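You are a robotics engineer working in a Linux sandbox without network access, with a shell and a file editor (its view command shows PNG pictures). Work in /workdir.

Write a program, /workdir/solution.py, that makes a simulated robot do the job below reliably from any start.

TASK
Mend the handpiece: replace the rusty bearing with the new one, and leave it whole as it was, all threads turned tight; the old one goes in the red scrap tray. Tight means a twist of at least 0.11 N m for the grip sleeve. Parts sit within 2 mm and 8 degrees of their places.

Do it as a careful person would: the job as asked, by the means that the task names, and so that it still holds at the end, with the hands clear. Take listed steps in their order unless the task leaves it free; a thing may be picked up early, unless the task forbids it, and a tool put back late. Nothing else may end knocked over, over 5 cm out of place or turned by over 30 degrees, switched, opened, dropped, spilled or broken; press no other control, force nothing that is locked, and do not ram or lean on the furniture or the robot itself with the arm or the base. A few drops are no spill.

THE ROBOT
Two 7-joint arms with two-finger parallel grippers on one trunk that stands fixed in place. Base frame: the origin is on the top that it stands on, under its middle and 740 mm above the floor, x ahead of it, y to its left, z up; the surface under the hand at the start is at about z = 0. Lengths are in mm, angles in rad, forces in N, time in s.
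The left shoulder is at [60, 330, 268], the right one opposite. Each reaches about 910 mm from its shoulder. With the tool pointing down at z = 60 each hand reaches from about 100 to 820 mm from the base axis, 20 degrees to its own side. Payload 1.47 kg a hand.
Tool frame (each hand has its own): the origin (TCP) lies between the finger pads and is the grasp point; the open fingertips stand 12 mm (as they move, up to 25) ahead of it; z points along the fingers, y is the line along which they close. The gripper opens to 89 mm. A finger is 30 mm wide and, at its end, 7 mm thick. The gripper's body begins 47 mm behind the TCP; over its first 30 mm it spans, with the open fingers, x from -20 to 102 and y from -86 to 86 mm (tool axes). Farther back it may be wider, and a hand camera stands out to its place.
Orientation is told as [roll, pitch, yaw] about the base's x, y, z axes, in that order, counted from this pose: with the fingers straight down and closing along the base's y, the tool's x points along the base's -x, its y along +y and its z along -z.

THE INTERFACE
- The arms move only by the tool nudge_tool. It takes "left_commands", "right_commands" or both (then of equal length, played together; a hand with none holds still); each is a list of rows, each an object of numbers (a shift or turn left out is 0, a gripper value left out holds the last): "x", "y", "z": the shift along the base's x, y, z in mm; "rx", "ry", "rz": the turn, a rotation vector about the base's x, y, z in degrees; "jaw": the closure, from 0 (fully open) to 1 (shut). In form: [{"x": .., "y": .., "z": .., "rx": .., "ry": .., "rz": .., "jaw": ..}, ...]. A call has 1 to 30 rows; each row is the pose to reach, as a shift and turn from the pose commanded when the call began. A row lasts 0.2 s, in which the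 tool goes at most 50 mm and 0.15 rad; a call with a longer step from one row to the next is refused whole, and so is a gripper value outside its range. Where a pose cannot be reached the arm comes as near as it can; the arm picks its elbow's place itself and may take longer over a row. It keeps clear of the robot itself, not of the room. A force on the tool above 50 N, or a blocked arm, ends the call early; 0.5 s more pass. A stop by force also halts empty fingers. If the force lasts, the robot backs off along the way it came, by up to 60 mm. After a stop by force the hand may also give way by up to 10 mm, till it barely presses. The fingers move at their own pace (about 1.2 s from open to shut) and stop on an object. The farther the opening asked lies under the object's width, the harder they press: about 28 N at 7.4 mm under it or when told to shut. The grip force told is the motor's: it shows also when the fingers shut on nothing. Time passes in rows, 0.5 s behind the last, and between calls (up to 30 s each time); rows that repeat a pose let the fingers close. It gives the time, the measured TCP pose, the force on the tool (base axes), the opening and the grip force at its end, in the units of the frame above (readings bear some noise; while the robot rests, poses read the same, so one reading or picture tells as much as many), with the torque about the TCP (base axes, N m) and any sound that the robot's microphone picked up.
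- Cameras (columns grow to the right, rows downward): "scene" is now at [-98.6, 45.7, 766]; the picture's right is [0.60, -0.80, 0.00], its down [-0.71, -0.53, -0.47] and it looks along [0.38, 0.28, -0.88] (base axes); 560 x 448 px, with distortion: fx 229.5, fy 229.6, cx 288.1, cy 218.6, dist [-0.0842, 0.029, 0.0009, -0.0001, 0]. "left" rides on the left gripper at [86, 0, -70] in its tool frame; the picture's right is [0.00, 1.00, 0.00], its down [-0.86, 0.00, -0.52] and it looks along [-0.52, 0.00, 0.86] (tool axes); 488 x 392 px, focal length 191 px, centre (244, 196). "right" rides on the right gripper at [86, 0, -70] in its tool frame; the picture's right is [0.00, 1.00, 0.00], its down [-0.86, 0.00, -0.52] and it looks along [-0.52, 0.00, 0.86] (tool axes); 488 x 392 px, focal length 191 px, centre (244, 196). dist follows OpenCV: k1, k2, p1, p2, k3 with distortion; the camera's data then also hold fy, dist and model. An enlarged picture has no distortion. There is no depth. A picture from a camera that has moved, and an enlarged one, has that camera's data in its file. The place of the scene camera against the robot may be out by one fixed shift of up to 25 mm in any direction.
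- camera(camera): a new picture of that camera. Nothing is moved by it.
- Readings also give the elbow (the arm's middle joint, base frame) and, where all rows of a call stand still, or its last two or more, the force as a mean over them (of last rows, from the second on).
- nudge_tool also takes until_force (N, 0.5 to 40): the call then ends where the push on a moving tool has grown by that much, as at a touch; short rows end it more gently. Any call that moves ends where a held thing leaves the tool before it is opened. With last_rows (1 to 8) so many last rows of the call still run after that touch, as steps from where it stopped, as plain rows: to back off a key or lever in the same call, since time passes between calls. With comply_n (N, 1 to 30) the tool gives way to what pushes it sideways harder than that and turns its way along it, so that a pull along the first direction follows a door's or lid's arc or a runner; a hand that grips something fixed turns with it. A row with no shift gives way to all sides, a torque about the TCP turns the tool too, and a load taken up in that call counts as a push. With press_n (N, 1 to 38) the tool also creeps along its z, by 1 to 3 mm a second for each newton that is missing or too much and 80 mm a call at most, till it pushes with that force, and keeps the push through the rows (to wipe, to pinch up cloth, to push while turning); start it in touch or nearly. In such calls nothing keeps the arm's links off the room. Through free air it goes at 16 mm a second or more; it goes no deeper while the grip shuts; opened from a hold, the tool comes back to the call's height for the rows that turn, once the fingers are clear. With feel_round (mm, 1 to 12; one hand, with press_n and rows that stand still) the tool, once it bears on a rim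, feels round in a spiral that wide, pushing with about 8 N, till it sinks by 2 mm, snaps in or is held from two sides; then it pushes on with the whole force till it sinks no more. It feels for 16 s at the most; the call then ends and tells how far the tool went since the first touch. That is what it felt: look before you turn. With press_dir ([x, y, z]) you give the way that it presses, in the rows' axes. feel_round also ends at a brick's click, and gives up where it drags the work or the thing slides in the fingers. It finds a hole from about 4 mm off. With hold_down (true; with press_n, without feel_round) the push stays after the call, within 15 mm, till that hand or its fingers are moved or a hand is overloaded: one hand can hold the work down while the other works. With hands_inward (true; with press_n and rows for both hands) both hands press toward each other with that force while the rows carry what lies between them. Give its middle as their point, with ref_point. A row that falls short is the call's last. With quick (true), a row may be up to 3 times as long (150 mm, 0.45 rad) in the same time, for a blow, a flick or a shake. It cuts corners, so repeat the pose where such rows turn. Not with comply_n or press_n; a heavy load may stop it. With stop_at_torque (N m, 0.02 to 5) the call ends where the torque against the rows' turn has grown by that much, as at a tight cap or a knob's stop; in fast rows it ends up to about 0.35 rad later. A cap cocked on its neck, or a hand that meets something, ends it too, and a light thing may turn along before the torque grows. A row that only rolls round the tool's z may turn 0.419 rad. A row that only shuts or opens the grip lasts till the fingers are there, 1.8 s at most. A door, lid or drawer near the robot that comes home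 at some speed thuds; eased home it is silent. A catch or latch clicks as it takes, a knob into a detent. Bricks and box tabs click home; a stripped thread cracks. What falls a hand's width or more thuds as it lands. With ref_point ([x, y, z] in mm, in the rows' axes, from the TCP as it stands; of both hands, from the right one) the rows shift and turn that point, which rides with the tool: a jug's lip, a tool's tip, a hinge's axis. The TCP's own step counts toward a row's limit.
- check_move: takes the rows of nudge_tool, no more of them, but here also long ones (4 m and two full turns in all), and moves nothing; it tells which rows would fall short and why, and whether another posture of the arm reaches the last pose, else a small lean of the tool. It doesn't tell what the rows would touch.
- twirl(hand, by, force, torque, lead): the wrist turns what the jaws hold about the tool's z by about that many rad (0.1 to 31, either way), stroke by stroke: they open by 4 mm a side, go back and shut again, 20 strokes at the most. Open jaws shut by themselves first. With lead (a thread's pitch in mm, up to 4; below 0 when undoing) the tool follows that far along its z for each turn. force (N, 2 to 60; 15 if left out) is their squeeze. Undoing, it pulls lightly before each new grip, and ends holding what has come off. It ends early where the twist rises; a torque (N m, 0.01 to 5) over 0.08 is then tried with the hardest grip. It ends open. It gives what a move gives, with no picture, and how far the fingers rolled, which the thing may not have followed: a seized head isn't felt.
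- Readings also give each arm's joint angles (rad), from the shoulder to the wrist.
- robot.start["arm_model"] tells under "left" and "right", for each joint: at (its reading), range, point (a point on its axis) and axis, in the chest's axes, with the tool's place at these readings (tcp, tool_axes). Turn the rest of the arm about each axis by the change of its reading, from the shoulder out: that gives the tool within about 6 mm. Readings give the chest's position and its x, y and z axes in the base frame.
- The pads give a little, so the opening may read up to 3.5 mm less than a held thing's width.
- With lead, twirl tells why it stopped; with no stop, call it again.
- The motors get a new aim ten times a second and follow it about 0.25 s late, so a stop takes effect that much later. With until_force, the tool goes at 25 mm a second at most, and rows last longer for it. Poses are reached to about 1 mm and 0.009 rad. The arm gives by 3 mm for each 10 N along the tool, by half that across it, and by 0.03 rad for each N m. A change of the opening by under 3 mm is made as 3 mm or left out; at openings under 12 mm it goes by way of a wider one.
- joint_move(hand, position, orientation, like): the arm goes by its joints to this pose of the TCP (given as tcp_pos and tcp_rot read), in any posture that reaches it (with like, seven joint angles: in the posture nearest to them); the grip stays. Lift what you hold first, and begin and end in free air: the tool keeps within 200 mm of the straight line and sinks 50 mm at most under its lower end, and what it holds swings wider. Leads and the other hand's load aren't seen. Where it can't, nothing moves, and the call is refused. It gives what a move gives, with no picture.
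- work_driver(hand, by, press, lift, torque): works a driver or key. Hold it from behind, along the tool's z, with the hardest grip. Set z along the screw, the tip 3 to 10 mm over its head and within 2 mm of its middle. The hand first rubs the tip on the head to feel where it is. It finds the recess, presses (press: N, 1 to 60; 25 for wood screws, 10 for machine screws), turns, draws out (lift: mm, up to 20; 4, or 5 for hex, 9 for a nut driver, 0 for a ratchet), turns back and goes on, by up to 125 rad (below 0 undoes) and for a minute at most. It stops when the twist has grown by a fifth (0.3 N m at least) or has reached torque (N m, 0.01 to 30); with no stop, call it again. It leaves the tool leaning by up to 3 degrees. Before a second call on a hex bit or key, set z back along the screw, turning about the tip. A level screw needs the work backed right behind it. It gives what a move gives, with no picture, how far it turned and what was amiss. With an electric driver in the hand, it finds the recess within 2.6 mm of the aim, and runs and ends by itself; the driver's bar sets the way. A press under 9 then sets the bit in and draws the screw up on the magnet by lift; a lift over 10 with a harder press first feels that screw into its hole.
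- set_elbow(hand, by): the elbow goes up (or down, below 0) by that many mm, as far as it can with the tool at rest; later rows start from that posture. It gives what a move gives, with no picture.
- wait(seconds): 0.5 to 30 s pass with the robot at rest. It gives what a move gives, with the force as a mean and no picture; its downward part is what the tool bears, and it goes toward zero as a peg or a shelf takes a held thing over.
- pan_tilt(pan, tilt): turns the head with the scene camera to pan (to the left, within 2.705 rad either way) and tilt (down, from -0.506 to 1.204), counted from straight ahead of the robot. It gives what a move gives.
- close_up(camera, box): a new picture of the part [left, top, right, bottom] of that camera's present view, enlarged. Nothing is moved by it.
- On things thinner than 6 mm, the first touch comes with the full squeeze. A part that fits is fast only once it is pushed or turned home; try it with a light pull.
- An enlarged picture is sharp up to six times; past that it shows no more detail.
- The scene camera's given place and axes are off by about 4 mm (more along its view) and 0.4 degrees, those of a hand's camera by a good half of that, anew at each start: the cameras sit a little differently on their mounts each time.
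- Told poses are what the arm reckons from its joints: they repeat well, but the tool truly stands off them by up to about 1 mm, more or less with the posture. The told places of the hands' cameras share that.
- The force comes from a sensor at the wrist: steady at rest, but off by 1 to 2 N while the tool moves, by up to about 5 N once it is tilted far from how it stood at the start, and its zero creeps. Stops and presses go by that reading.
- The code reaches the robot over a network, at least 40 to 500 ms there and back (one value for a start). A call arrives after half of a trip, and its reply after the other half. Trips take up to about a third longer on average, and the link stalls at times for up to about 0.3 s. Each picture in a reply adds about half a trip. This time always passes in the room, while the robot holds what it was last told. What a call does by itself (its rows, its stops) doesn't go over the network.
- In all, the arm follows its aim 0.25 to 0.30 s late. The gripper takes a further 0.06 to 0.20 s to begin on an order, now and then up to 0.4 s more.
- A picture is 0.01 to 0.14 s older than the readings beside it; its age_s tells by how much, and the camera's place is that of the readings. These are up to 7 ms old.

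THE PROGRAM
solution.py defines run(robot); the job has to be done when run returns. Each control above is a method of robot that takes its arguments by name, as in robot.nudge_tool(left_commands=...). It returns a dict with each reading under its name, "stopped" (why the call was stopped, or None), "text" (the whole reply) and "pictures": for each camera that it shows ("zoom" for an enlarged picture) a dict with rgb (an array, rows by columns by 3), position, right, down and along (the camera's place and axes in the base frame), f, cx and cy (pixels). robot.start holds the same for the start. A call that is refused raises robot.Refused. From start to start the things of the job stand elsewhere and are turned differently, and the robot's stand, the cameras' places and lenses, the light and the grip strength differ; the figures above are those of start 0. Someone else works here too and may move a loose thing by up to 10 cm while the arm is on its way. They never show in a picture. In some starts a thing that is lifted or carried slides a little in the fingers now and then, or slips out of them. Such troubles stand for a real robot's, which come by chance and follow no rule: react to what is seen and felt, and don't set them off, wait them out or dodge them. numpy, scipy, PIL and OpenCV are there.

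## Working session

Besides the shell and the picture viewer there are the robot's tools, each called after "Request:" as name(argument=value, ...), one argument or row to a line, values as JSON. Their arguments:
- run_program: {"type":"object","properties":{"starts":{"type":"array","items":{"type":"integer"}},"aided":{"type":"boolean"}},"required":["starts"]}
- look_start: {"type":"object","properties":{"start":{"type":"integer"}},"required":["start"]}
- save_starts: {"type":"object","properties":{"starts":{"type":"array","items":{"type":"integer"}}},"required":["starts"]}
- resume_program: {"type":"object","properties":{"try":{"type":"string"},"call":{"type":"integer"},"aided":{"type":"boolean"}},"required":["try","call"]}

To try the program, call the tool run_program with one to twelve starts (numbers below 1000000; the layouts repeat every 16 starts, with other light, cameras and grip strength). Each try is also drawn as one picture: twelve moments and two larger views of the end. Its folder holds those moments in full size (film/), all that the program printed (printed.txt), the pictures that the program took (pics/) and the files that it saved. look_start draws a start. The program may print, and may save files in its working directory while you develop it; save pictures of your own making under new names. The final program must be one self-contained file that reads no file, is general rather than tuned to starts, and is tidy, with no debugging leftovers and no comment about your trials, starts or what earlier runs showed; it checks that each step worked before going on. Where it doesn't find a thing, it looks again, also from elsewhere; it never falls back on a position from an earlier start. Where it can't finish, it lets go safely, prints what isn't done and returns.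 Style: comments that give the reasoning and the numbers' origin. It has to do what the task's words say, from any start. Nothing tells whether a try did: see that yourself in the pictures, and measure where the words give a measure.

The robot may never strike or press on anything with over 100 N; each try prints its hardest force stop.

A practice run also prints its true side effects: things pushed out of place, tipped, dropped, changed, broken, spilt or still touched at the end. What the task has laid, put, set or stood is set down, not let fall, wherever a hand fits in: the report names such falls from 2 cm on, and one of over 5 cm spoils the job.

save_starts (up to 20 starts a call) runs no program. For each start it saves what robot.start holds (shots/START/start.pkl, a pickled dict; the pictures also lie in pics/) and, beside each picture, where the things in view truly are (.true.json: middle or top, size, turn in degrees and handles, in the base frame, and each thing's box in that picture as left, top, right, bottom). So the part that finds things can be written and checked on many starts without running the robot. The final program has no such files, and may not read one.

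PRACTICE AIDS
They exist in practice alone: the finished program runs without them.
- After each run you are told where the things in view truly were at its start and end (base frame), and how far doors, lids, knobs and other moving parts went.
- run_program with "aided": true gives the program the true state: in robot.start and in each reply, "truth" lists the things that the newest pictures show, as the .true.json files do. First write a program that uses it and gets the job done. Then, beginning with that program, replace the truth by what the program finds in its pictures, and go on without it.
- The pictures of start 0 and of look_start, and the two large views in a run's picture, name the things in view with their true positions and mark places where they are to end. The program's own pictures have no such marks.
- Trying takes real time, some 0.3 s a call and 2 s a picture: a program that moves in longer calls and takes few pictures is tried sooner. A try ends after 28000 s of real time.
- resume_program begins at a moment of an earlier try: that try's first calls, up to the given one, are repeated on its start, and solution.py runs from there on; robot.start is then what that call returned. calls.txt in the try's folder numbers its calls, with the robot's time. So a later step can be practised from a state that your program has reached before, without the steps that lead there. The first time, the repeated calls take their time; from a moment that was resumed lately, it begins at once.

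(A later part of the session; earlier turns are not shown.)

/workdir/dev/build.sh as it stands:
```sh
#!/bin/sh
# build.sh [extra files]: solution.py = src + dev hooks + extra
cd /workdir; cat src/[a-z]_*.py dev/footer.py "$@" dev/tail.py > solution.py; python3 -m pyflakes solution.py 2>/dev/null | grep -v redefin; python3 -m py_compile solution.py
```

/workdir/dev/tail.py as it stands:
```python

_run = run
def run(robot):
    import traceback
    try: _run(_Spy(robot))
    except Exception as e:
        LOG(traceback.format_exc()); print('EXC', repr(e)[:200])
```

Request:
run_program(
  starts=[80,81,82,83,84,85,86,87,88,89,90,91],
)

```text
start 80: the program ran to its end; ended at 905 s after 462 calls; force stops 0; side effects: none; picture: runs/052_start80/film.png
truly, at the start (base frame, mm): new bearing middle [158.0, 237.0, 21.0], turned -82.0 degrees; trimming bur middle [265.0, 172.0, 169.0], turned -90.0 degrees; grip sleeve middle [265.0, 172.0, 118.0], turned -90.0 degrees; dust cap middle [265.0, 172.0, 156.0], turned -90.0 degrees; scrap top [225.0, 88.0, 4.0], turned -18.0 degrees; handpiece leaflet middle [584.0, 172.0, 133.0], turned -90.0 degrees; upper articulator frame middle [403.0, -100.0, 10.0], turned -90.0 degrees
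truly, at the end (base frame, mm): new bearing middle [265.0, 172.0, 127.0], turned -74.0 degrees; trimming bur middle [265.0, 172.0, 169.0], turned -96.0 degrees; grip sleeve middle [265.0, 172.0, 118.0], turned -20.0 degrees; dust cap middle [265.0, 172.0, 156.0], turned -80.0 degrees; scrap top [225.0, 88.0, 4.0], turned -18.0 degrees; red scrap tray middle [225.0, 88.0, 10.0], turned -18.0 degrees; parts board middle [176.0, 217.0, 13.0], turned -82.0 degrees; handpiece leaflet middle [584.0, 172.0, 133.0], turned -90.0 degrees; yellow lower cast middle [249.0, -57.0, 17.0], turned -90.0 degrees
Done: the new bearing is in, the handpiece is whole and tight, the old bearing is in the tray.

start 81: the program ran to its end; ended at 1051 s after 533 calls; force stops 0; side effects: none; picture: runs/052_start81/film.png
truly, at the start (base frame, mm): new bearing middle [214.0, 292.0, 21.0], turned -110.0 degrees; grip sleeve middle [265.0, 172.0, 118.0], turned -90.0 degrees; dust cap middle [265.0, 172.0, 156.0], turned -90.0 degrees; scrap top [187.0, 152.0, 4.0], turned -180.0 degrees
truly, at the end (base frame, mm): new bearing middle [265.0, 172.0, 127.0], turned -144.0 degrees; trimming bur middle [265.0, 172.0, 169.0], turned -104.0 degrees; grip sleeve middle [265.0, 172.0, 118.0], turned -88.0 degrees; dust cap middle [265.0, 172.0, 156.0], turned 76.0 degrees; rusty bearing middle [186.0, 153.0, 7.0], turned -61.0 degrees; scrap top [187.0, 152.0, 4.0], turned -180.0 degrees; red scrap tray middle [187.0, 152.0, 10.0], turned -180.0 degrees; parts board middle [222.0, 266.0, 13.0], turned -111.0 degrees; handpiece leaflet middle [586.0, 170.0, 133.0], turned -90.0 degrees
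Done: the new bearing is in, the handpiece is whole and tight, the old bearing is in the tray.

start 82: the program ran to its end; ended at 887 s after 454 calls; force stops 0; side effects: none; picture: runs/052_start82/film.png
truly, at the start (base frame, mm): new bearing middle [291.0, 329.0, 21.0], turned -75.0 degrees; trimming bur middle [265.0, 172.0, 169.0], turned -90.0 degrees; grip sleeve middle [265.0, 172.0, 118.0], turned -90.0 degrees; dust cap middle [265.0, 172.0, 156.0], turned -90.0 degrees; scrap top [350.0, 180.0, 4.0], turned -91.0 degrees; parts board middle [312.0, 312.0, 13.0], turned -75.0 degrees
truly, at the end (base frame, mm): new bearing middle [265.0, 172.0, 127.0], turned -69.0 degrees; trimming bur middle [265.0, 172.0, 169.0], turned -97.0 degrees; grip sleeve middle [265.0, 172.0, 118.0], turned -64.0 degrees; dust cap middle [265.0, 172.0, 156.0], turned -89.0 degrees; scrap top [350.0, 180.0, 4.0], turned -91.0 degrees; red scrap tray middle [350.0, 180.0, 10.0], turned -91.0 degrees; parts board middle [313.0, 312.0, 13.0], turned -75.0 degrees; handpiece leaflet middle [584.0, 172.0, 133.0], turned -90.0 degrees
Done: the new bearing is in, the handpiece is whole and tight, the old bearing is in the tray.

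start 83: the program ran to its end; ended at 1057 s after 461 calls; force stops 0; side effects: none; picture: runs/052_start83/film.png
truly, at the start (base frame, mm): trimming bur middle [265.0, 172.0, 169.0], turned -90.0 degrees; grip sleeve middle [265.0, 172.0, 118.0], turned -90.0 degrees; dust cap middle [265.0, 172.0, 156.0], turned -90.0 degrees; scrap top [196.0, 107.0, 4.0], turned 47.0 degrees
truly, at the end (base frame, mm): trimming bur middle [265.0, 172.0, 169.0], turned -106.0 degrees; grip sleeve middle [265.0, 172.0, 118.0], turned -64.0 degrees; dust cap middle [265.0, 172.0, 156.0], turned -80.0 degrees; scrap top [197.0, 107.0, 4.0], turned 47.0 degrees; red scrap tray middle [197.0, 107.0, 10.0], turned 47.0 degrees; parts board middle [310.0, 260.0, 13.0], turned -53.0 degrees; handpiece leaflet middle [584.0, 172.0, 133.0], turned -90.0 degrees
Done: the new bearing is in, the handpiece is whole and tight, the old bearing is in the tray.

start 84: the program ran to its end; ended at 1228 s after 594 calls; force stops 1, the hardest at 50 N; side effects: none; picture: runs/052_start84/film.png
truly, at the start (base frame, mm): trimming bur middle [215.0, 422.0, 169.0], turned -90.0 degrees; grip sleeve middle [215.0, 422.0, 118.0], turned -90.0 degrees; dust cap middle [215.0, 422.0, 156.0], turned -90.0 degrees; scrap top [106.0, 592.0, 4.0], turned 3.0 degrees
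truly, at the end (base frame, mm): trimming bur middle [215.0, 422.0, 169.0], turned 100.0 degrees; grip sleeve middle [215.0, 422.0, 118.0], turned -83.0 degrees; dust cap middle [215.0, 422.0, 156.0], turned -77.0 degrees; scrap top [106.0, 592.0, 4.0], turned 3.0 degrees; parts board middle [311.0, 462.0, 13.0], turned -105.0 degrees; red scrap tray middle [106.0, 592.0, 10.0], turned 3.0 degrees; handpiece leaflet middle [534.0, 422.0, 133.0], turned -90.0 degrees; flask clamp middle [245.0, -685.0, 103.0], turned -90.0 degrees; yellow lower cast middle [199.0, 193.0, 17.0], turned -90.0 degrees
Done: the new bearing is in, the handpiece is whole and tight, the old bearing is in the tray.

start 85: the program ran to its end; ended at 903 s after 459 calls; force stops 0; side effects: none; picture: runs/052_start85/film.png
truly, at the start (base frame, mm): new bearing middle [320.0, 312.0, 21.0], turned -75.0 degrees; grip sleeve middle [265.0, 172.0, 118.0], turned -90.0 degrees; dust cap middle [265.0, 172.0, 156.0], turned -90.0 degrees; scrap top [339.0, 105.0, 4.0], turned -142.0 degrees; red scrap tray middle [339.0, 105.0, 10.0], turned -142.0 degrees
truly, at the end (base frame, mm): new bearing middle [265.0, 172.0, 127.0], turned -76.0 degrees; trimming bur middle [265.0, 172.0, 169.0], turned -103.0 degrees; grip sleeve middle [265.0, 172.0, 118.0], turned -79.0 degrees; dust cap middle [265.0, 172.0, 156.0], turned -87.0 degrees; scrap top [339.0, 105.0, 4.0], turned -142.0 degrees; red scrap tray middle [339.0, 105.0, 10.0], turned -142.0 degrees; parts board middle [341.0, 295.0, 13.0], turned -75.0 degrees
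Done: the new bearing is in, the handpiece is whole and tight, the old bearing is in the tray.

start 86: the program ran to its end; ended at 1048 s after 449 calls; force stops 0; side effects: none; picture: runs/052_start86/film.png
truly, at the start (base frame, mm): trimming bur middle [265.0, 172.0, 169.0], turned -90.0 degrees; grip sleeve middle [265.0, 172.0, 118.0], turned -90.0 degrees; dust cap middle [265.0, 172.0, 156.0], turned -90.0 degrees; scrap top [214.0, 94.0, 4.0], turned 42.0 degrees
truly, at the end (base frame, mm): trimming bur middle [265.0, 172.0, 169.0], turned -108.0 degrees; grip sleeve middle [265.0, 172.0, 118.0], turned -79.0 degrees; dust cap middle [265.0, 172.0, 156.0], turned -90.0 degrees; scrap top [214.0, 93.0, 4.0], turned 42.0 degrees; parts board middle [334.0, 231.0, 13.0], turned -69.0 degrees; red scrap tray middle [214.0, 93.0, 10.0], turned 42.0 degrees
Done: the new bearing is in, the handpiece is whole and tight, the old bearing is in the tray.

start 87: the program ran to its end; ended at 914 s after 445 calls; force stops 0; side effects: none; picture: runs/052_start87/film.png
truly, at the start (base frame, mm): trimming bur middle [265.0, 172.0, 169.0], turned -90.0 degrees; grip sleeve middle [265.0, 172.0, 118.0], turned -90.0 degrees; dust cap middle [265.0, 172.0, 156.0], turned -90.0 degrees; scrap top [233.0, 79.0, 4.0], turned -176.0 degrees; yellow lower cast middle [249.0, -57.0, 17.0], turned -90.0 degrees; red scrap tray middle [233.0, 79.0, 10.0], turned -176.0 degrees; parts board middle [405.0, 163.0, 13.0], turned -128.0 degrees; upper articulator frame middle [403.0, -100.0, 10.0], turned -90.0 degrees; handpiece leaflet middle [597.0, 174.0, 133.0], turned -90.0 degrees; black mounting plate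 middle [250.0, -152.0, 7.0], turned -90.0 degrees
truly, at the end (base frame, mm): trimming bur middle [265.0, 172.0, 169.0], turned -96.0 degrees; grip sleeve middle [265.0, 172.0, 118.0], turned -79.0 degrees; dust cap middle [265.0, 172.0, 156.0], turned -88.0 degrees; scrap top [233.0, 79.0, 4.0], turned -176.0 degrees; red scrap tray middle [233.0, 79.0, 10.0], turned -176.0 degrees; parts board middle [404.0, 163.0, 13.0], turned -128.0 degrees
Done: the new bearing is in, the handpiece is whole and tight, the old bearing is in the tray.

start 88: the program ran to its end; ended at 1021 s after 449 calls; force stops 0; side effects: none; picture: runs/052_start88/film.png
truly, at the start (base frame, mm): new bearing middle [211.0, 295.0, 21.0], turned -84.0 degrees; trimming bur middle [265.0, 172.0, 169.0], turned -90.0 degrees; grip sleeve middle [265.0, 172.0, 118.0], turned -90.0 degrees; dust cap middle [265.0, 172.0, 156.0], turned -90.0 degrees; scrap top [302.0, 82.0, 4.0], turned -132.0 degrees; parts board middle [229.0, 275.0, 13.0], turned -84.0 degrees; handpiece leaflet middle [584.0, 172.0, 133.0], turned -90.0 degrees; yellow lower cast middle [249.0, -57.0, 17.0], turned -90.0 degrees; red scrap tray middle [302.0, 82.0, 10.0], turned -132.0 degrees
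truly, at the end (base frame, mm): new bearing middle [265.0, 172.0, 127.0], turned -108.0 degrees; trimming bur middle [265.0, 172.0, 169.0], turned -64.0 degrees; grip sleeve middle [265.0, 172.0, 118.0], turned -123.0 degrees; dust cap middle [265.0, 172.0, 156.0], turned -87.0 degrees; scrap top [302.0, 82.0, 4.0], turned -132.0 degrees; red scrap tray middle [302.0, 82.0, 10.0], turned -132.0 degrees; parts board middle [230.0, 276.0, 13.0], turned -83.0 degrees; handpiece leaflet middle [584.0, 172.0, 133.0], turned -90.0 degrees
Done: the new bearing is in, the handpiece is whole and tight, the old bearing is in the tray.

start 89: the program ran to its end; ended at 904 s after 509 calls; force stops 0; side effects: none; picture: runs/052_start89/film.png
truly, at the start (base frame, mm): grip sleeve middle [165.0, 172.0, 118.0], turned -90.0 degrees; scrap top [223.0, 96.0, 4.0], turned -143.0 degrees; handpiece leaflet middle [507.0, 167.0, 133.0], turned -90.0 degrees; upper articulator frame middle [303.0, -100.0, 10.0], turned -90.0 degrees; red scrap tray middle [223.0, 96.0, 10.0], turned -143.0 degrees; articulator leaflet middle [529.0, -270.0, 133.0], turned -90.0 degrees
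truly, at the end (base frame, mm): trimming bur middle [165.0, 172.0, 169.0], turned -36.0 degrees; grip sleeve middle [165.0, 172.0, 118.0], turned -70.0 degrees; dust cap middle [165.0, 172.0, 156.0], turned 44.0 degrees; scrap top [223.0, 96.0, 4.0], turned -143.0 degrees; red scrap tray middle [223.0, 96.0, 10.0], turned -143.0 degrees; parts board middle [70.0, 180.0, 13.0], turned -84.0 degrees; plaster mould middle [155.0, -651.0, 14.0], turned -90.0 degrees; guide pin middle [314.0, -554.0, 61.0], turned -90.0 degrees; gold flask bottom middle [155.0, -773.0, 17.0], turned -90.0 degrees; yellow lower cast middle [149.0, -57.0, 17.0], turned -90.0 degrees
Done: the new bearing is in, the handpiece is whole and tight, the old bearing is in the tray.

start 90: the program ran to its end; ended at 1170 s after 523 calls; force stops 0; side effects: none; picture: runs/052_start90/film.png
truly, at the start (base frame, mm): new bearing middle [319.0, 378.0, 21.0], turned -88.0 degrees; trimming bur middle [265.0, 222.0, 169.0], turned -90.0 degrees; grip sleeve middle [265.0, 222.0, 118.0], turned -90.0 degrees; dust cap middle [265.0, 222.0, 156.0], turned -90.0 degrees; scrap top [180.0, 204.0, 4.0], turned -161.0 degrees; upper articulator frame middle [403.0, -50.0, 10.0], turned -90.0 degrees; yellow lower cast middle [249.0, -7.0, 17.0], turned -90.0 degrees; handpiece leaflet middle [584.0, 222.0, 133.0], turned -90.0 degrees; black mounting plate middle [250.0, -102.0, 7.0], turned -90.0 degrees
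truly, at the end (base frame, mm): trimming bur middle [265.0, 222.0, 169.0], turned -95.0 degrees; grip sleeve middle [265.0, 222.0, 118.0], turned -89.0 degrees; dust cap middle [265.0, 222.0, 156.0], turned -99.0 degrees; rusty bearing middle [182.0, 204.0, 10.0], turned -134.0 degrees; scrap top [180.0, 204.0, 4.0], turned -161.0 degrees; red scrap tray middle [180.0, 204.0, 10.0], turned -161.0 degrees; parts board middle [336.0, 357.0, 13.0], turned -88.0 degrees; handpiece leaflet middle [584.0, 222.0, 133.0], turned -90.0 degrees
Done: the new bearing is in, the handpiece is whole and tight, the old bearing is in the tray.

start 91: the program ran to its end; ended at 1089 s after 550 calls; force stops 0; side effects: none; picture: runs/052_start91/film.png
truly, at the start (base frame, mm): trimming bur middle [265.0, 172.0, 169.0], turned -90.0 degrees; grip sleeve middle [265.0, 172.0, 118.0], turned -90.0 degrees; dust cap middle [265.0, 172.0, 156.0], turned -90.0 degrees; scrap top [228.0, 82.0, 4.0], turned 140.0 degrees; yellow lower cast middle [249.0, -57.0, 17.0], turned -90.0 degrees; red scrap tray middle [228.0, 82.0, 10.0], turned 140.0 degrees
truly, at the end (base frame, mm): trimming bur middle [265.0, 172.0, 169.0], turned -84.0 degrees; grip sleeve middle [265.0, 172.0, 118.0], turned -92.0 degrees; dust cap middle [265.0, 172.0, 156.0], turned -74.0 degrees; scrap top [228.0, 82.0, 4.0], turned 140.0 degrees; parts board middle [347.0, 211.0, 13.0], turned -63.0 degrees; red scrap tray middle [228.0, 82.0, 10.0], turned 140.0 degrees; handpiece leaflet middle [584.0, 172.0, 133.0], turned -90.0 degrees
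Done: the new bearing is in, the handpiece is whole and tight, the old bearing is in the tray.
```

```bash
cd /workdir; ls runs/052_start84/pics | head -3; ls runs/052_start84/pics | wc -l; dev/build.sh
```

```text
000_left.json
000_left.png
000_right.json
192
```

Request:
run_program(
  starts=[84,90,81,89,91],
  aided=true,
)

```text
start 84: the program ran to its end; ended at 980 s after 456 calls; force stops 0; side effects: none; picture: runs/053_start84/film.png
truly, at the start (base frame, mm): trimming bur middle [215.0, 422.0, 169.0], turned -90.0 degrees; grip sleeve middle [215.0, 422.0, 118.0], turned -90.0 degrees; dust cap middle [215.0, 422.0, 156.0], turned -90.0 degrees; scrap top [106.0, 592.0, 4.0], turned 3.0 degrees
truly, at the end (base frame, mm): trimming bur middle [215.0, 422.0, 169.0], turned -83.0 degrees; grip sleeve middle [215.0, 422.0, 118.0], turned -89.0 degrees; dust cap middle [215.0, 422.0, 156.0], turned -83.0 degrees; scrap top [106.0, 592.0, 4.0], turned 3.0 degrees; parts board middle [312.0, 463.0, 13.0], turned -104.0 degrees; red scrap tray middle [106.0, 592.0, 10.0], turned 3.0 degrees; handpiece leaflet middle [534.0, 422.0, 133.0], turned -90.0 degrees; flask clamp middle [245.0, -685.0, 103.0], turned -90.0 degrees
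Done: the new bearing is in, the handpiece is whole and tight, the old bearing is in the tray.

start 90: the program ran to its end; ended at 1017 s after 452 calls; force stops 0; side effects: none; picture: runs/053_start90/film.png
truly, at the start (base frame, mm): new bearing middle [319.0, 378.0, 21.0], turned -88.0 degrees; trimming bur middle [265.0, 222.0, 169.0], turned -90.0 degrees; grip sleeve middle [265.0, 222.0, 118.0], turned -90.0 degrees; dust cap middle [265.0, 222.0, 156.0], turned -90.0 degrees; scrap top [180.0, 204.0, 4.0], turned -161.0 degrees; upper articulator frame middle [403.0, -50.0, 10.0], turned -90.0 degrees; yellow lower cast middle [249.0, -7.0, 17.0], turned -90.0 degrees; handpiece leaflet middle [584.0, 222.0, 133.0], turned -90.0 degrees; black mounting plate middle [250.0, -102.0, 7.0], turned -90.0 degrees
truly, at the end (base frame, mm): 
Done: the new bearing is in, the handpiece is whole and tight, the old bearing is in the tray.

start 81: the program ran to its end; ended at 1151 s after 627 calls; force stops 0; side effects: none; picture: runs/053_start81/film.png
truly, at the start (base frame, mm): new bearing middle [214.0, 292.0, 21.0], turned -110.0 degrees; grip sleeve middle [265.0, 172.0, 118.0], turned -90.0 degrees; dust cap middle [265.0, 172.0, 156.0], turned -90.0 degrees; scrap top [187.0, 152.0, 4.0], turned -180.0 degrees
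truly, at the end (base frame, mm): new bearing middle [265.0, 172.0, 127.0], turned -145.0 degrees; trimming bur middle [108.0, 253.0, 2.0], turned -167.0 degrees; grip sleeve middle [265.0, 172.0, 118.0], turned -80.0 degrees; scrap top [187.0, 152.0, 4.0], turned -180.0 degrees; parts board middle [221.0, 267.0, 13.0], turned -110.0 degrees; red scrap tray middle [187.0, 152.0, 10.0], turned -180.0 degrees; yellow lower cast middle [249.0, -57.0, 17.0], turned -90.0 degrees
Stopped: the hand was stopped on its way to [105. 270. 238.]. Not done: fit the bur.

start 89: the program ran to its end; ended at 956 s after 540 calls; force stops 0; side effects: none; picture: runs/053_start89/film.png
truly, at the start (base frame, mm): grip sleeve middle [165.0, 172.0, 118.0], turned -90.0 degrees; scrap top [223.0, 96.0, 4.0], turned -143.0 degrees; handpiece leaflet middle [507.0, 167.0, 133.0], turned -90.0 degrees; upper articulator frame middle [303.0, -100.0, 10.0], turned -90.0 degrees; red scrap tray middle [223.0, 96.0, 10.0], turned -143.0 degrees; articulator leaflet middle [529.0, -270.0, 133.0], turned -90.0 degrees
truly, at the end (base frame, mm): trimming bur middle [165.0, 172.0, 169.0], turned -35.0 degrees; grip sleeve middle [165.0, 172.0, 118.0], turned -91.0 degrees; dust cap middle [165.0, 172.0, 156.0], turned 84.0 degrees; scrap top [223.0, 96.0, 4.0], turned -143.0 degrees; red scrap tray middle [223.0, 96.0, 10.0], turned -143.0 degrees; parts board middle [70.0, 179.0, 13.0], turned -84.0 degrees; plaster mould middle [155.0, -651.0, 14.0], turned -90.0 degrees; guide pin middle [314.0, -554.0, 61.0], turned -90.0 degrees; gold flask bottom middle [155.0, -773.0, 17.0], turned -90.0 degrees; yellow lower cast middle [149.0, -57.0, 17.0], turned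 -90.0 degrees
Done: the new bearing is in, the handpiece is whole and tight, the old bearing is in the tray.

start 91: the program ran to its end; ended at 905 s after 447 calls; force stops 0; side effects: none; picture: runs/053_start91/film.png
truly, at the start (base frame, mm): trimming bur middle [265.0, 172.0, 169.0], turned -90.0 degrees; grip sleeve middle [265.0, 172.0, 118.0], turned -90.0 degrees; dust cap middle [265.0, 172.0, 156.0], turned -90.0 degrees; scrap top [228.0, 82.0, 4.0], turned 140.0 degrees; yellow lower cast middle [249.0, -57.0, 17.0], turned -90.0 degrees; red scrap tray middle [228.0, 82.0, 10.0], turned 140.0 degrees
truly, at the end (base frame, mm): trimming bur middle [265.0, 172.0, 169.0], turned -85.0 degrees; grip sleeve middle [265.0, 172.0, 118.0], turned -51.0 degrees; dust cap middle [265.0, 172.0, 156.0], turned -89.0 degrees; scrap top [228.0, 82.0, 4.0], turned 140.0 degrees; parts board middle [347.0, 211.0, 13.0], turned -63.0 degrees; red scrap tray middle [228.0, 82.0, 10.0], turned 140.0 degrees; handpiece leaflet middle [584.0, 172.0, 133.0], turned -90.0 degrees
Done: the new bearing is in, the handpiece is whole and tight, the old bearing is in the tray.
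```

```bash
cd /workdir && ./py dev/final.py && cmp solution.py dev/final_052.py && echo same && wc -l solution.py && ls runs | tail -20
```

```text
unused edges eye
once __call__
1655 lines
same
1654 solution.py
050_start76
050_start79
051_start66
052_start80
052_start81
052_start82
052_start83
052_start84
052_start85
052_start86
052_start87
052_start88
052_start89
052_start90
052_start91
053_start81
053_start84
053_start89
053_start90
053_start91
```

```bash
cd /workdir && cat dev/dg.sh; cat dev/lg.sh; dev/dg.sh 053_start81 | cut -c1-260 | tail -80
```

```text
#!/bin/sh
# dg.sh RUN: digest of drops and recoveries
python3 - "$1" <<'P'
import sys,re
v=0; last={}
for l in open('/workdir/runs/%s/log.txt'%sys.argv[1]):
    l=l.rstrip()
    if l.startswith('view '): v=l.split()[1]
    elif l.startswith('   TRUE'):
        for m in re.finditer(r'([a-z ]+) (\[.*?\]) tilt (\w+)',l[7:]): last[m.group(1).strip()]=m.group(2)+' t'+m.group(3)
    elif l.startswith('RESTING'):
        name=l[8:l.index(' [')]; m=re.match(r'RESTING (.*?) (\[.*?\]) (\[.*?\]) ([-\d.]+)',l)
        print('v'+v,'REST',name,[round(x) for x in eval(m.group(2))],m.group(3),m.group(4),'TRUE',last.get({'bur':'trimming bur','collar':'brass collar'}.get(name,name)))
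    elif l.startswith(('@@','fallen','TROUBLE','Trace','EXC')) or 'Error' in l: print('v%s'%v,l[:130])
    elif 'passed its limit' in l or 'blocked' in l or 'out of reach' in l: print('   !!',l[:60],l[l.find('|'):][:130])
P
#!/bin/sh
# lg.sh run [width] [T]: the log without plain moves (T: with truth)
grep -v '^  [lr] t.*w [0-9.]* $' /workdir/runs/$1/log.txt | grep -v "^   TRUE${3:+XX}" | grep -v '^  File\|^    \|^Traceback' | awk '/^view/{v=$2; next} {print (/^  /?"":"v" v " ") $0}' | cut -c1-${2:-300}
v73 TROUBLE the bur is not seen on the handpiece
v82 REST bur [107, 253, 1] [-0.2, 0.98, 0.04] 0.6000000238418579 TRUE [108, 253, 2] t88
   !!   l t1027 c541 [108.4, 264.0, 238.4] b-49 tilt [-233.0, 277. )
v83 TROUBLE the hand was stopped on its way to [104. 270. 238.]
v91 REST bur [109, 253, 1] [-0.24, 0.97, 0.04] 0.5699999928474426 TRUE [108, 253, 2] t88
   !!   l t1056 c560 [110.1, 262.9, 238.0] b-47 tilt [-247.0, 265. )
v92 TROUBLE the hand was stopped on its way to [105. 270. 238.]
v102 REST bur [109, 253, 2] [-0.24, 0.97, 0.03] 0.5199999809265137 TRUE [108, 253, 2] t88
   !!   l t1086 c581 [111.9, 258.8, 238.1] b-44 tilt [-250.0, 238. )
v103 TROUBLE the hand was stopped on its way to [105. 270. 238.]
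v111 REST bur [109, 253, 1] [-0.24, 0.97, 0.04] 0.5699999928474426 TRUE [108, 253, 2] t88
   !!   l t1114 c600 [109.6, 263.5, 237.9] b-47 tilt [-241.0, 258. )
v112 TROUBLE the hand was stopped on its way to [105. 270. 238.]
v125 REST bur [109, 253, 2] [-0.22, 0.97, 0.09] 0.5400000214576721 TRUE [108, 253, 2] t88
   !!   l t1149 c624 [109.2, 263.8, 238.2] b-48 tilt [-244.0, 269. )
v126 TROUBLE the hand was stopped on its way to [105. 270. 238.]
   !!   l t1151 c627 [109.2, 263.7, 238.3] b-48 tilt [-245.0, 269. )
```

```bash
cd /workdir && dev/lg.sh 053_start81 260 T | sed -n 1,400p | awk '/^v6[0-9]|^v7[0-9]|^v8[0-3]/{f=1} f' | head -120; ls runs/053_start81; ls runs/053_start81/film
```

```text
v60 standing dust cap [377.82, 193.63, 0.0] [-0.18, -0.37, 0.0] 0.82
   TRUE dust cap [378, 193, 5] tilt 0
   TRUE dust cap [378, 193, 31] tilt 0
v60 stance [265.21, 171.67, 120.0] 0.0 0.0 -0.0 30.0 30
   TRUE dust cap [378, 194, 181] tilt 0
   TRUE dust cap [266, 171, 181] tilt 0
v61 held dust cap [0.04, 0.01, 25.3] 0.89 was [0.04, -0.0, 25.3]
   TRUE dust cap [265, 172, 181] tilt 0
   TRUE dust cap [265, 171, 181] tilt 0
   TRUE dust cap [266, 171, 181] tilt 0
v62 axis [-0.05, -0.12, -0.0] 0.7
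   TRUE dust cap [265, 172, 171] tilt 0
   TRUE dust cap [265, 171, 171] tilt 0
   TRUE dust cap [265, 172, 164] tilt 0
v62 entry dust cap [0.0, -0.0, 0.0] 159.3
   TRUE dust cap [265, 172, 163] tilt 0
   TRUE dust cap [265, 172, 162] tilt 0
   TRUE dust cap [265, 172, 161] tilt 0
v62 ease 0.4 184.6:0.0(0) 183.4:0.2(0) 182.1:-0.1(0) 181.5:0.2(0)
   TRUE dust cap [265, 172, 157] tilt 0
v62 down dust cap 152.1
v63 height dust cap [-0.12, -0.16, 152.04] 0.77
v63 stance [265.08, 171.87, 120.0] 0.0 0.0 -0.0 30.0 30
   TRUE dust cap [265, 172, 156] tilt 0
  l t866 c430 [265.4, 171.9, 185.2] b-38 tilt [11.0, -6.0] F [-1.2, 4.0, 21.7] q137 [0.5, 0.2, -0.1] w 0.0 heard: snap
v63 ease 0.0 186.6:0.4(0) 186.5:2.6(0) 186.5:5.0(2) 186.4:6.1(1) 186.4:10.6(2) 186.3:12.7(3) 186.3:14.9(4) 186.2:16.1(3) 186.2:18.2(4) 186.1:20.5(5) 185.2:22.0(5)
v63 pressed -0.8 True
v63 #### state 1 call 432 fit the bur
v63 ==== step install bur 5
v63 stance [239.75, 259.3, 58.0] -0.31 0.08 -0.61 15.74 15.74
v64 board again [221.75, 265.3, 0.0] 0.91
v65 board fits [0.19, 0.13, 0.64, 0.18]
v66 standing bur [239.84, 259.65, 10.0] [-0.24, 0.5, 0.0] 0.62
v67 block [0.14, 0.59, 0.0] 0.48
   TRUE trimming bur [240, 260, 36] tilt 1
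   TRUE trimming bur [240, 260, 62] tilt 1; parts board [221, 267, 13] tilt 0
v67 stance [265.08, 171.87, 120.0] 0.0 0.08 -0.0 30.0 30
   TRUE trimming bur [239, 260, 211] tilt 1
   TRUE trimming bur [264, 173, 211] tilt 0
v68 held bur [2.33, 0.44, 47.67] 0.63 was [2.35, -0.0, 47.97]
   TRUE trimming bur [265, 172, 201] tilt 0
v69 axis [-0.26, 0.25, 0.0] 0.76
   TRUE trimming bur [265, 173, 192] tilt 0
   TRUE trimming bur [265, 173, 191] tilt 1
   TRUE trimming bur [264, 173, 187] tilt 1
v69 entry bur [0.0, -0.0, 0.0] 161.21
   TRUE trimming bur [265, 172, 187] tilt 1
   TRUE trimming bur [265, 172, 187] tilt 2
v69 ease 0.4 208.9:0.3(0) 208.9:2.6(0) 208.8:4.6(1) 208.8:6.1(1)
   TRUE trimming bur [265, 172, 187] tilt 1
   TRUE trimming bur [264, 173, 189] tilt 1
   TRUE trimming bur [265, 173, 189] tilt 2
v70 held bur [2.08, 1.13, 44.52] 0.44 was [2.33, 0.44, 47.67]
   TRUE trimming bur [266, 173, 189] tilt 2
   TRUE trimming bur [267, 173, 189] tilt 2
   TRUE trimming bur [265, 174, 189] tilt 2
   TRUE trimming bur [266, 173, 189] tilt 2
   TRUE trimming bur [266, 173, 187] tilt 2
v70 entry bur [0.79, -0.61, 0.0] 164.16
   TRUE trimming bur [267, 172, 187] tilt 2
   TRUE trimming bur [266, 172, 187] tilt 1
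v70 ease 0.4 208.7:0.5(0) 208.4:2.8(1) 208.8:4.8(1) 208.4:6.2(1)
   TRUE trimming bur [266, 172, 190] tilt 1
v71 held bur [1.83, 0.77, 41.51] 0.52 was [2.08, 1.13, 44.52]
   TRUE trimming bur [266, 174, 187] tilt 1
   TRUE trimming bur [266, 174, 187] tilt 2
   TRUE trimming bur [266, 173, 187] tilt 2
   TRUE trimming bur [266, 174, 187] tilt 3
v71 entry bur [0.92, 0.38, 0.0] 166.97
   TRUE trimming bur [264, 174, 187] tilt 4
   TRUE trimming bur [265, 174, 187] tilt 5
   TRUE trimming bur [265, 174, 187] tilt 4
   TRUE trimming bur [266, 174, 187] tilt 7
   TRUE trimming bur [265, 174, 187] tilt 6
   TRUE trimming bur [266, 174, 187] tilt 8
   TRUE trimming bur [266, 173, 187] tilt 9
   TRUE trimming bur [266, 174, 187] tilt 9
   TRUE trimming bur [266, 173, 187] tilt 10
   TRUE trimming bur [266, 174, 187] tilt 11
   TRUE trimming bur [266, 173, 187] tilt 11
v71 ease 0.4 208.5:-7.2(0) 208.4:-5.1(1) 208.0:-3.4(1) 208.1:-1.6(1) 207.7:-0.4(1) 207.6:1.4(2) 207.2:3.6(0) 206.7:5.7(3) 206.9:4.9(2) 206.3:7.0(4) 206.2:7.6(3) 205.9:6.8(4) 206.1:7.0(6)
   TRUE trimming bur [266, 174, 187] tilt 10
   TRUE trimming bur [265, 174, 187] tilt 9
v72 held bur [1.52, -0.56, 37.57] 0.55 was [1.83, 0.77, 41.51]
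   TRUE trimming bur [262, 175, 185] tilt 8
   TRUE trimming bur [262, 175, 184] tilt 8
   TRUE trimming bur [262, 176, 175] tilt 10
v72 entry bur [0.13, 0.99, 0.0] None
   TRUE trimming bur [261, 176, 167] tilt 13
   TRUE trimming bur [260, 175, 167] tilt 13
   TRUE trimming bur [262, 177, 167] tilt 14
   TRUE trimming bur [260, 174, 167] tilt 14
   TRUE trimming bur [262, 176, 167] tilt 15
v72 ease 0.3 185.9:0.4(1) 185.9:2.3(1) 185.9:3.7(2) 185.9:6.2(2) 185.8:7.6(1)
   TRUE trimming bur [261, 175, 167] tilt 15
v72 ease 0.0 185.8:6.2(2) 185.8:6.3(2) 185.8:6.3(2) 185.7:8.0(0)
calls.txt
film
film.png
fits.pkl
log.txt
pics
printed.txt
solution.py
state_01.pkl
state_02.pkl
state_03.pkl
state_04.pkl
state_05.pkl
state_06.pkl
state_07.pkl
state_08.pkl
state_09.pkl
state_10.pkl
state_11.pkl
state_12.pkl
v001.pkl
v002.pkl
v003.pkl
v004.pkl
v005.pkl
v006.pkl
v007.pkl
v008.pkl
v009.pkl
v010.pkl
v011.pkl
v012.pkl
v013.pkl
v014.pkl
v015.pkl
v016.pkl
v017.pkl
v018.pkl
v019.pkl
v020.pkl
v021.pkl
v022.pkl
v023.pkl
v024.pkl
v025.pkl
v026.pkl
v027.pkl
v028.pkl
v029.pkl
v030.pkl
v031.pkl
v032.pkl
v033.pkl
v034.pkl
v035.pkl
v036.pkl
v037.pkl
v038.pkl
v039.pkl
v040.pkl
v041.pkl
v042.pkl
v043.pkl
v044.pkl
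v045.pkl
v046.pkl
v047.pkl
v048.pkl
v049.pkl
v050.pkl
v051.pkl
v052.pkl
v053.pkl
v054.pkl
v055.pkl
v056.pkl
v057.pkl
v058.pkl
v059.pkl
v060.pkl
v061.pkl
v062.pkl
v063.pkl
v064.pkl
v065.pkl
v066.pkl
v067.pkl
v068.pkl
v069.pkl
v070.pkl
v071.pkl
v072.pkl
v073.pkl
v074.pkl
v075.pkl
v076.pkl
v077.pkl
v078.pkl
v079.pkl
v080.pkl
v081.pkl
v082.pkl
v083.pkl
v084.pkl
v085.pkl
v086.pkl
v087.pkl
v088.pkl
v089.pkl
v090.pkl
v091.pkl
v092.pkl
v093.pkl
v094.pkl
v095.pkl
v096.pkl
v097.pkl
v098.pkl
v099.pkl
v100.pkl
v101.pkl
v102.pkl
v103.pkl
v104.pkl
v105.pkl
v106.pkl
v107.pkl
v108.pkl
v109.pkl
v110.pkl
v111.pkl
v112.pkl
v113.pkl
v114.pkl
v115.pkl
v116.pkl
v117.pkl
v118.pkl
v119.pkl
v120.pkl
v121.pkl
v122.pkl
v123.pkl
v124.pkl
v125.pkl
v126.pkl
v127.pkl
00_0s.png
01_42s.png
02_80s.png
03_118s.png
04_183s.png
05_282s.png
06_395s.png
07_543s.png
08_756s.png
09_884s.png
10_1034s.png
11_1151s.png
```

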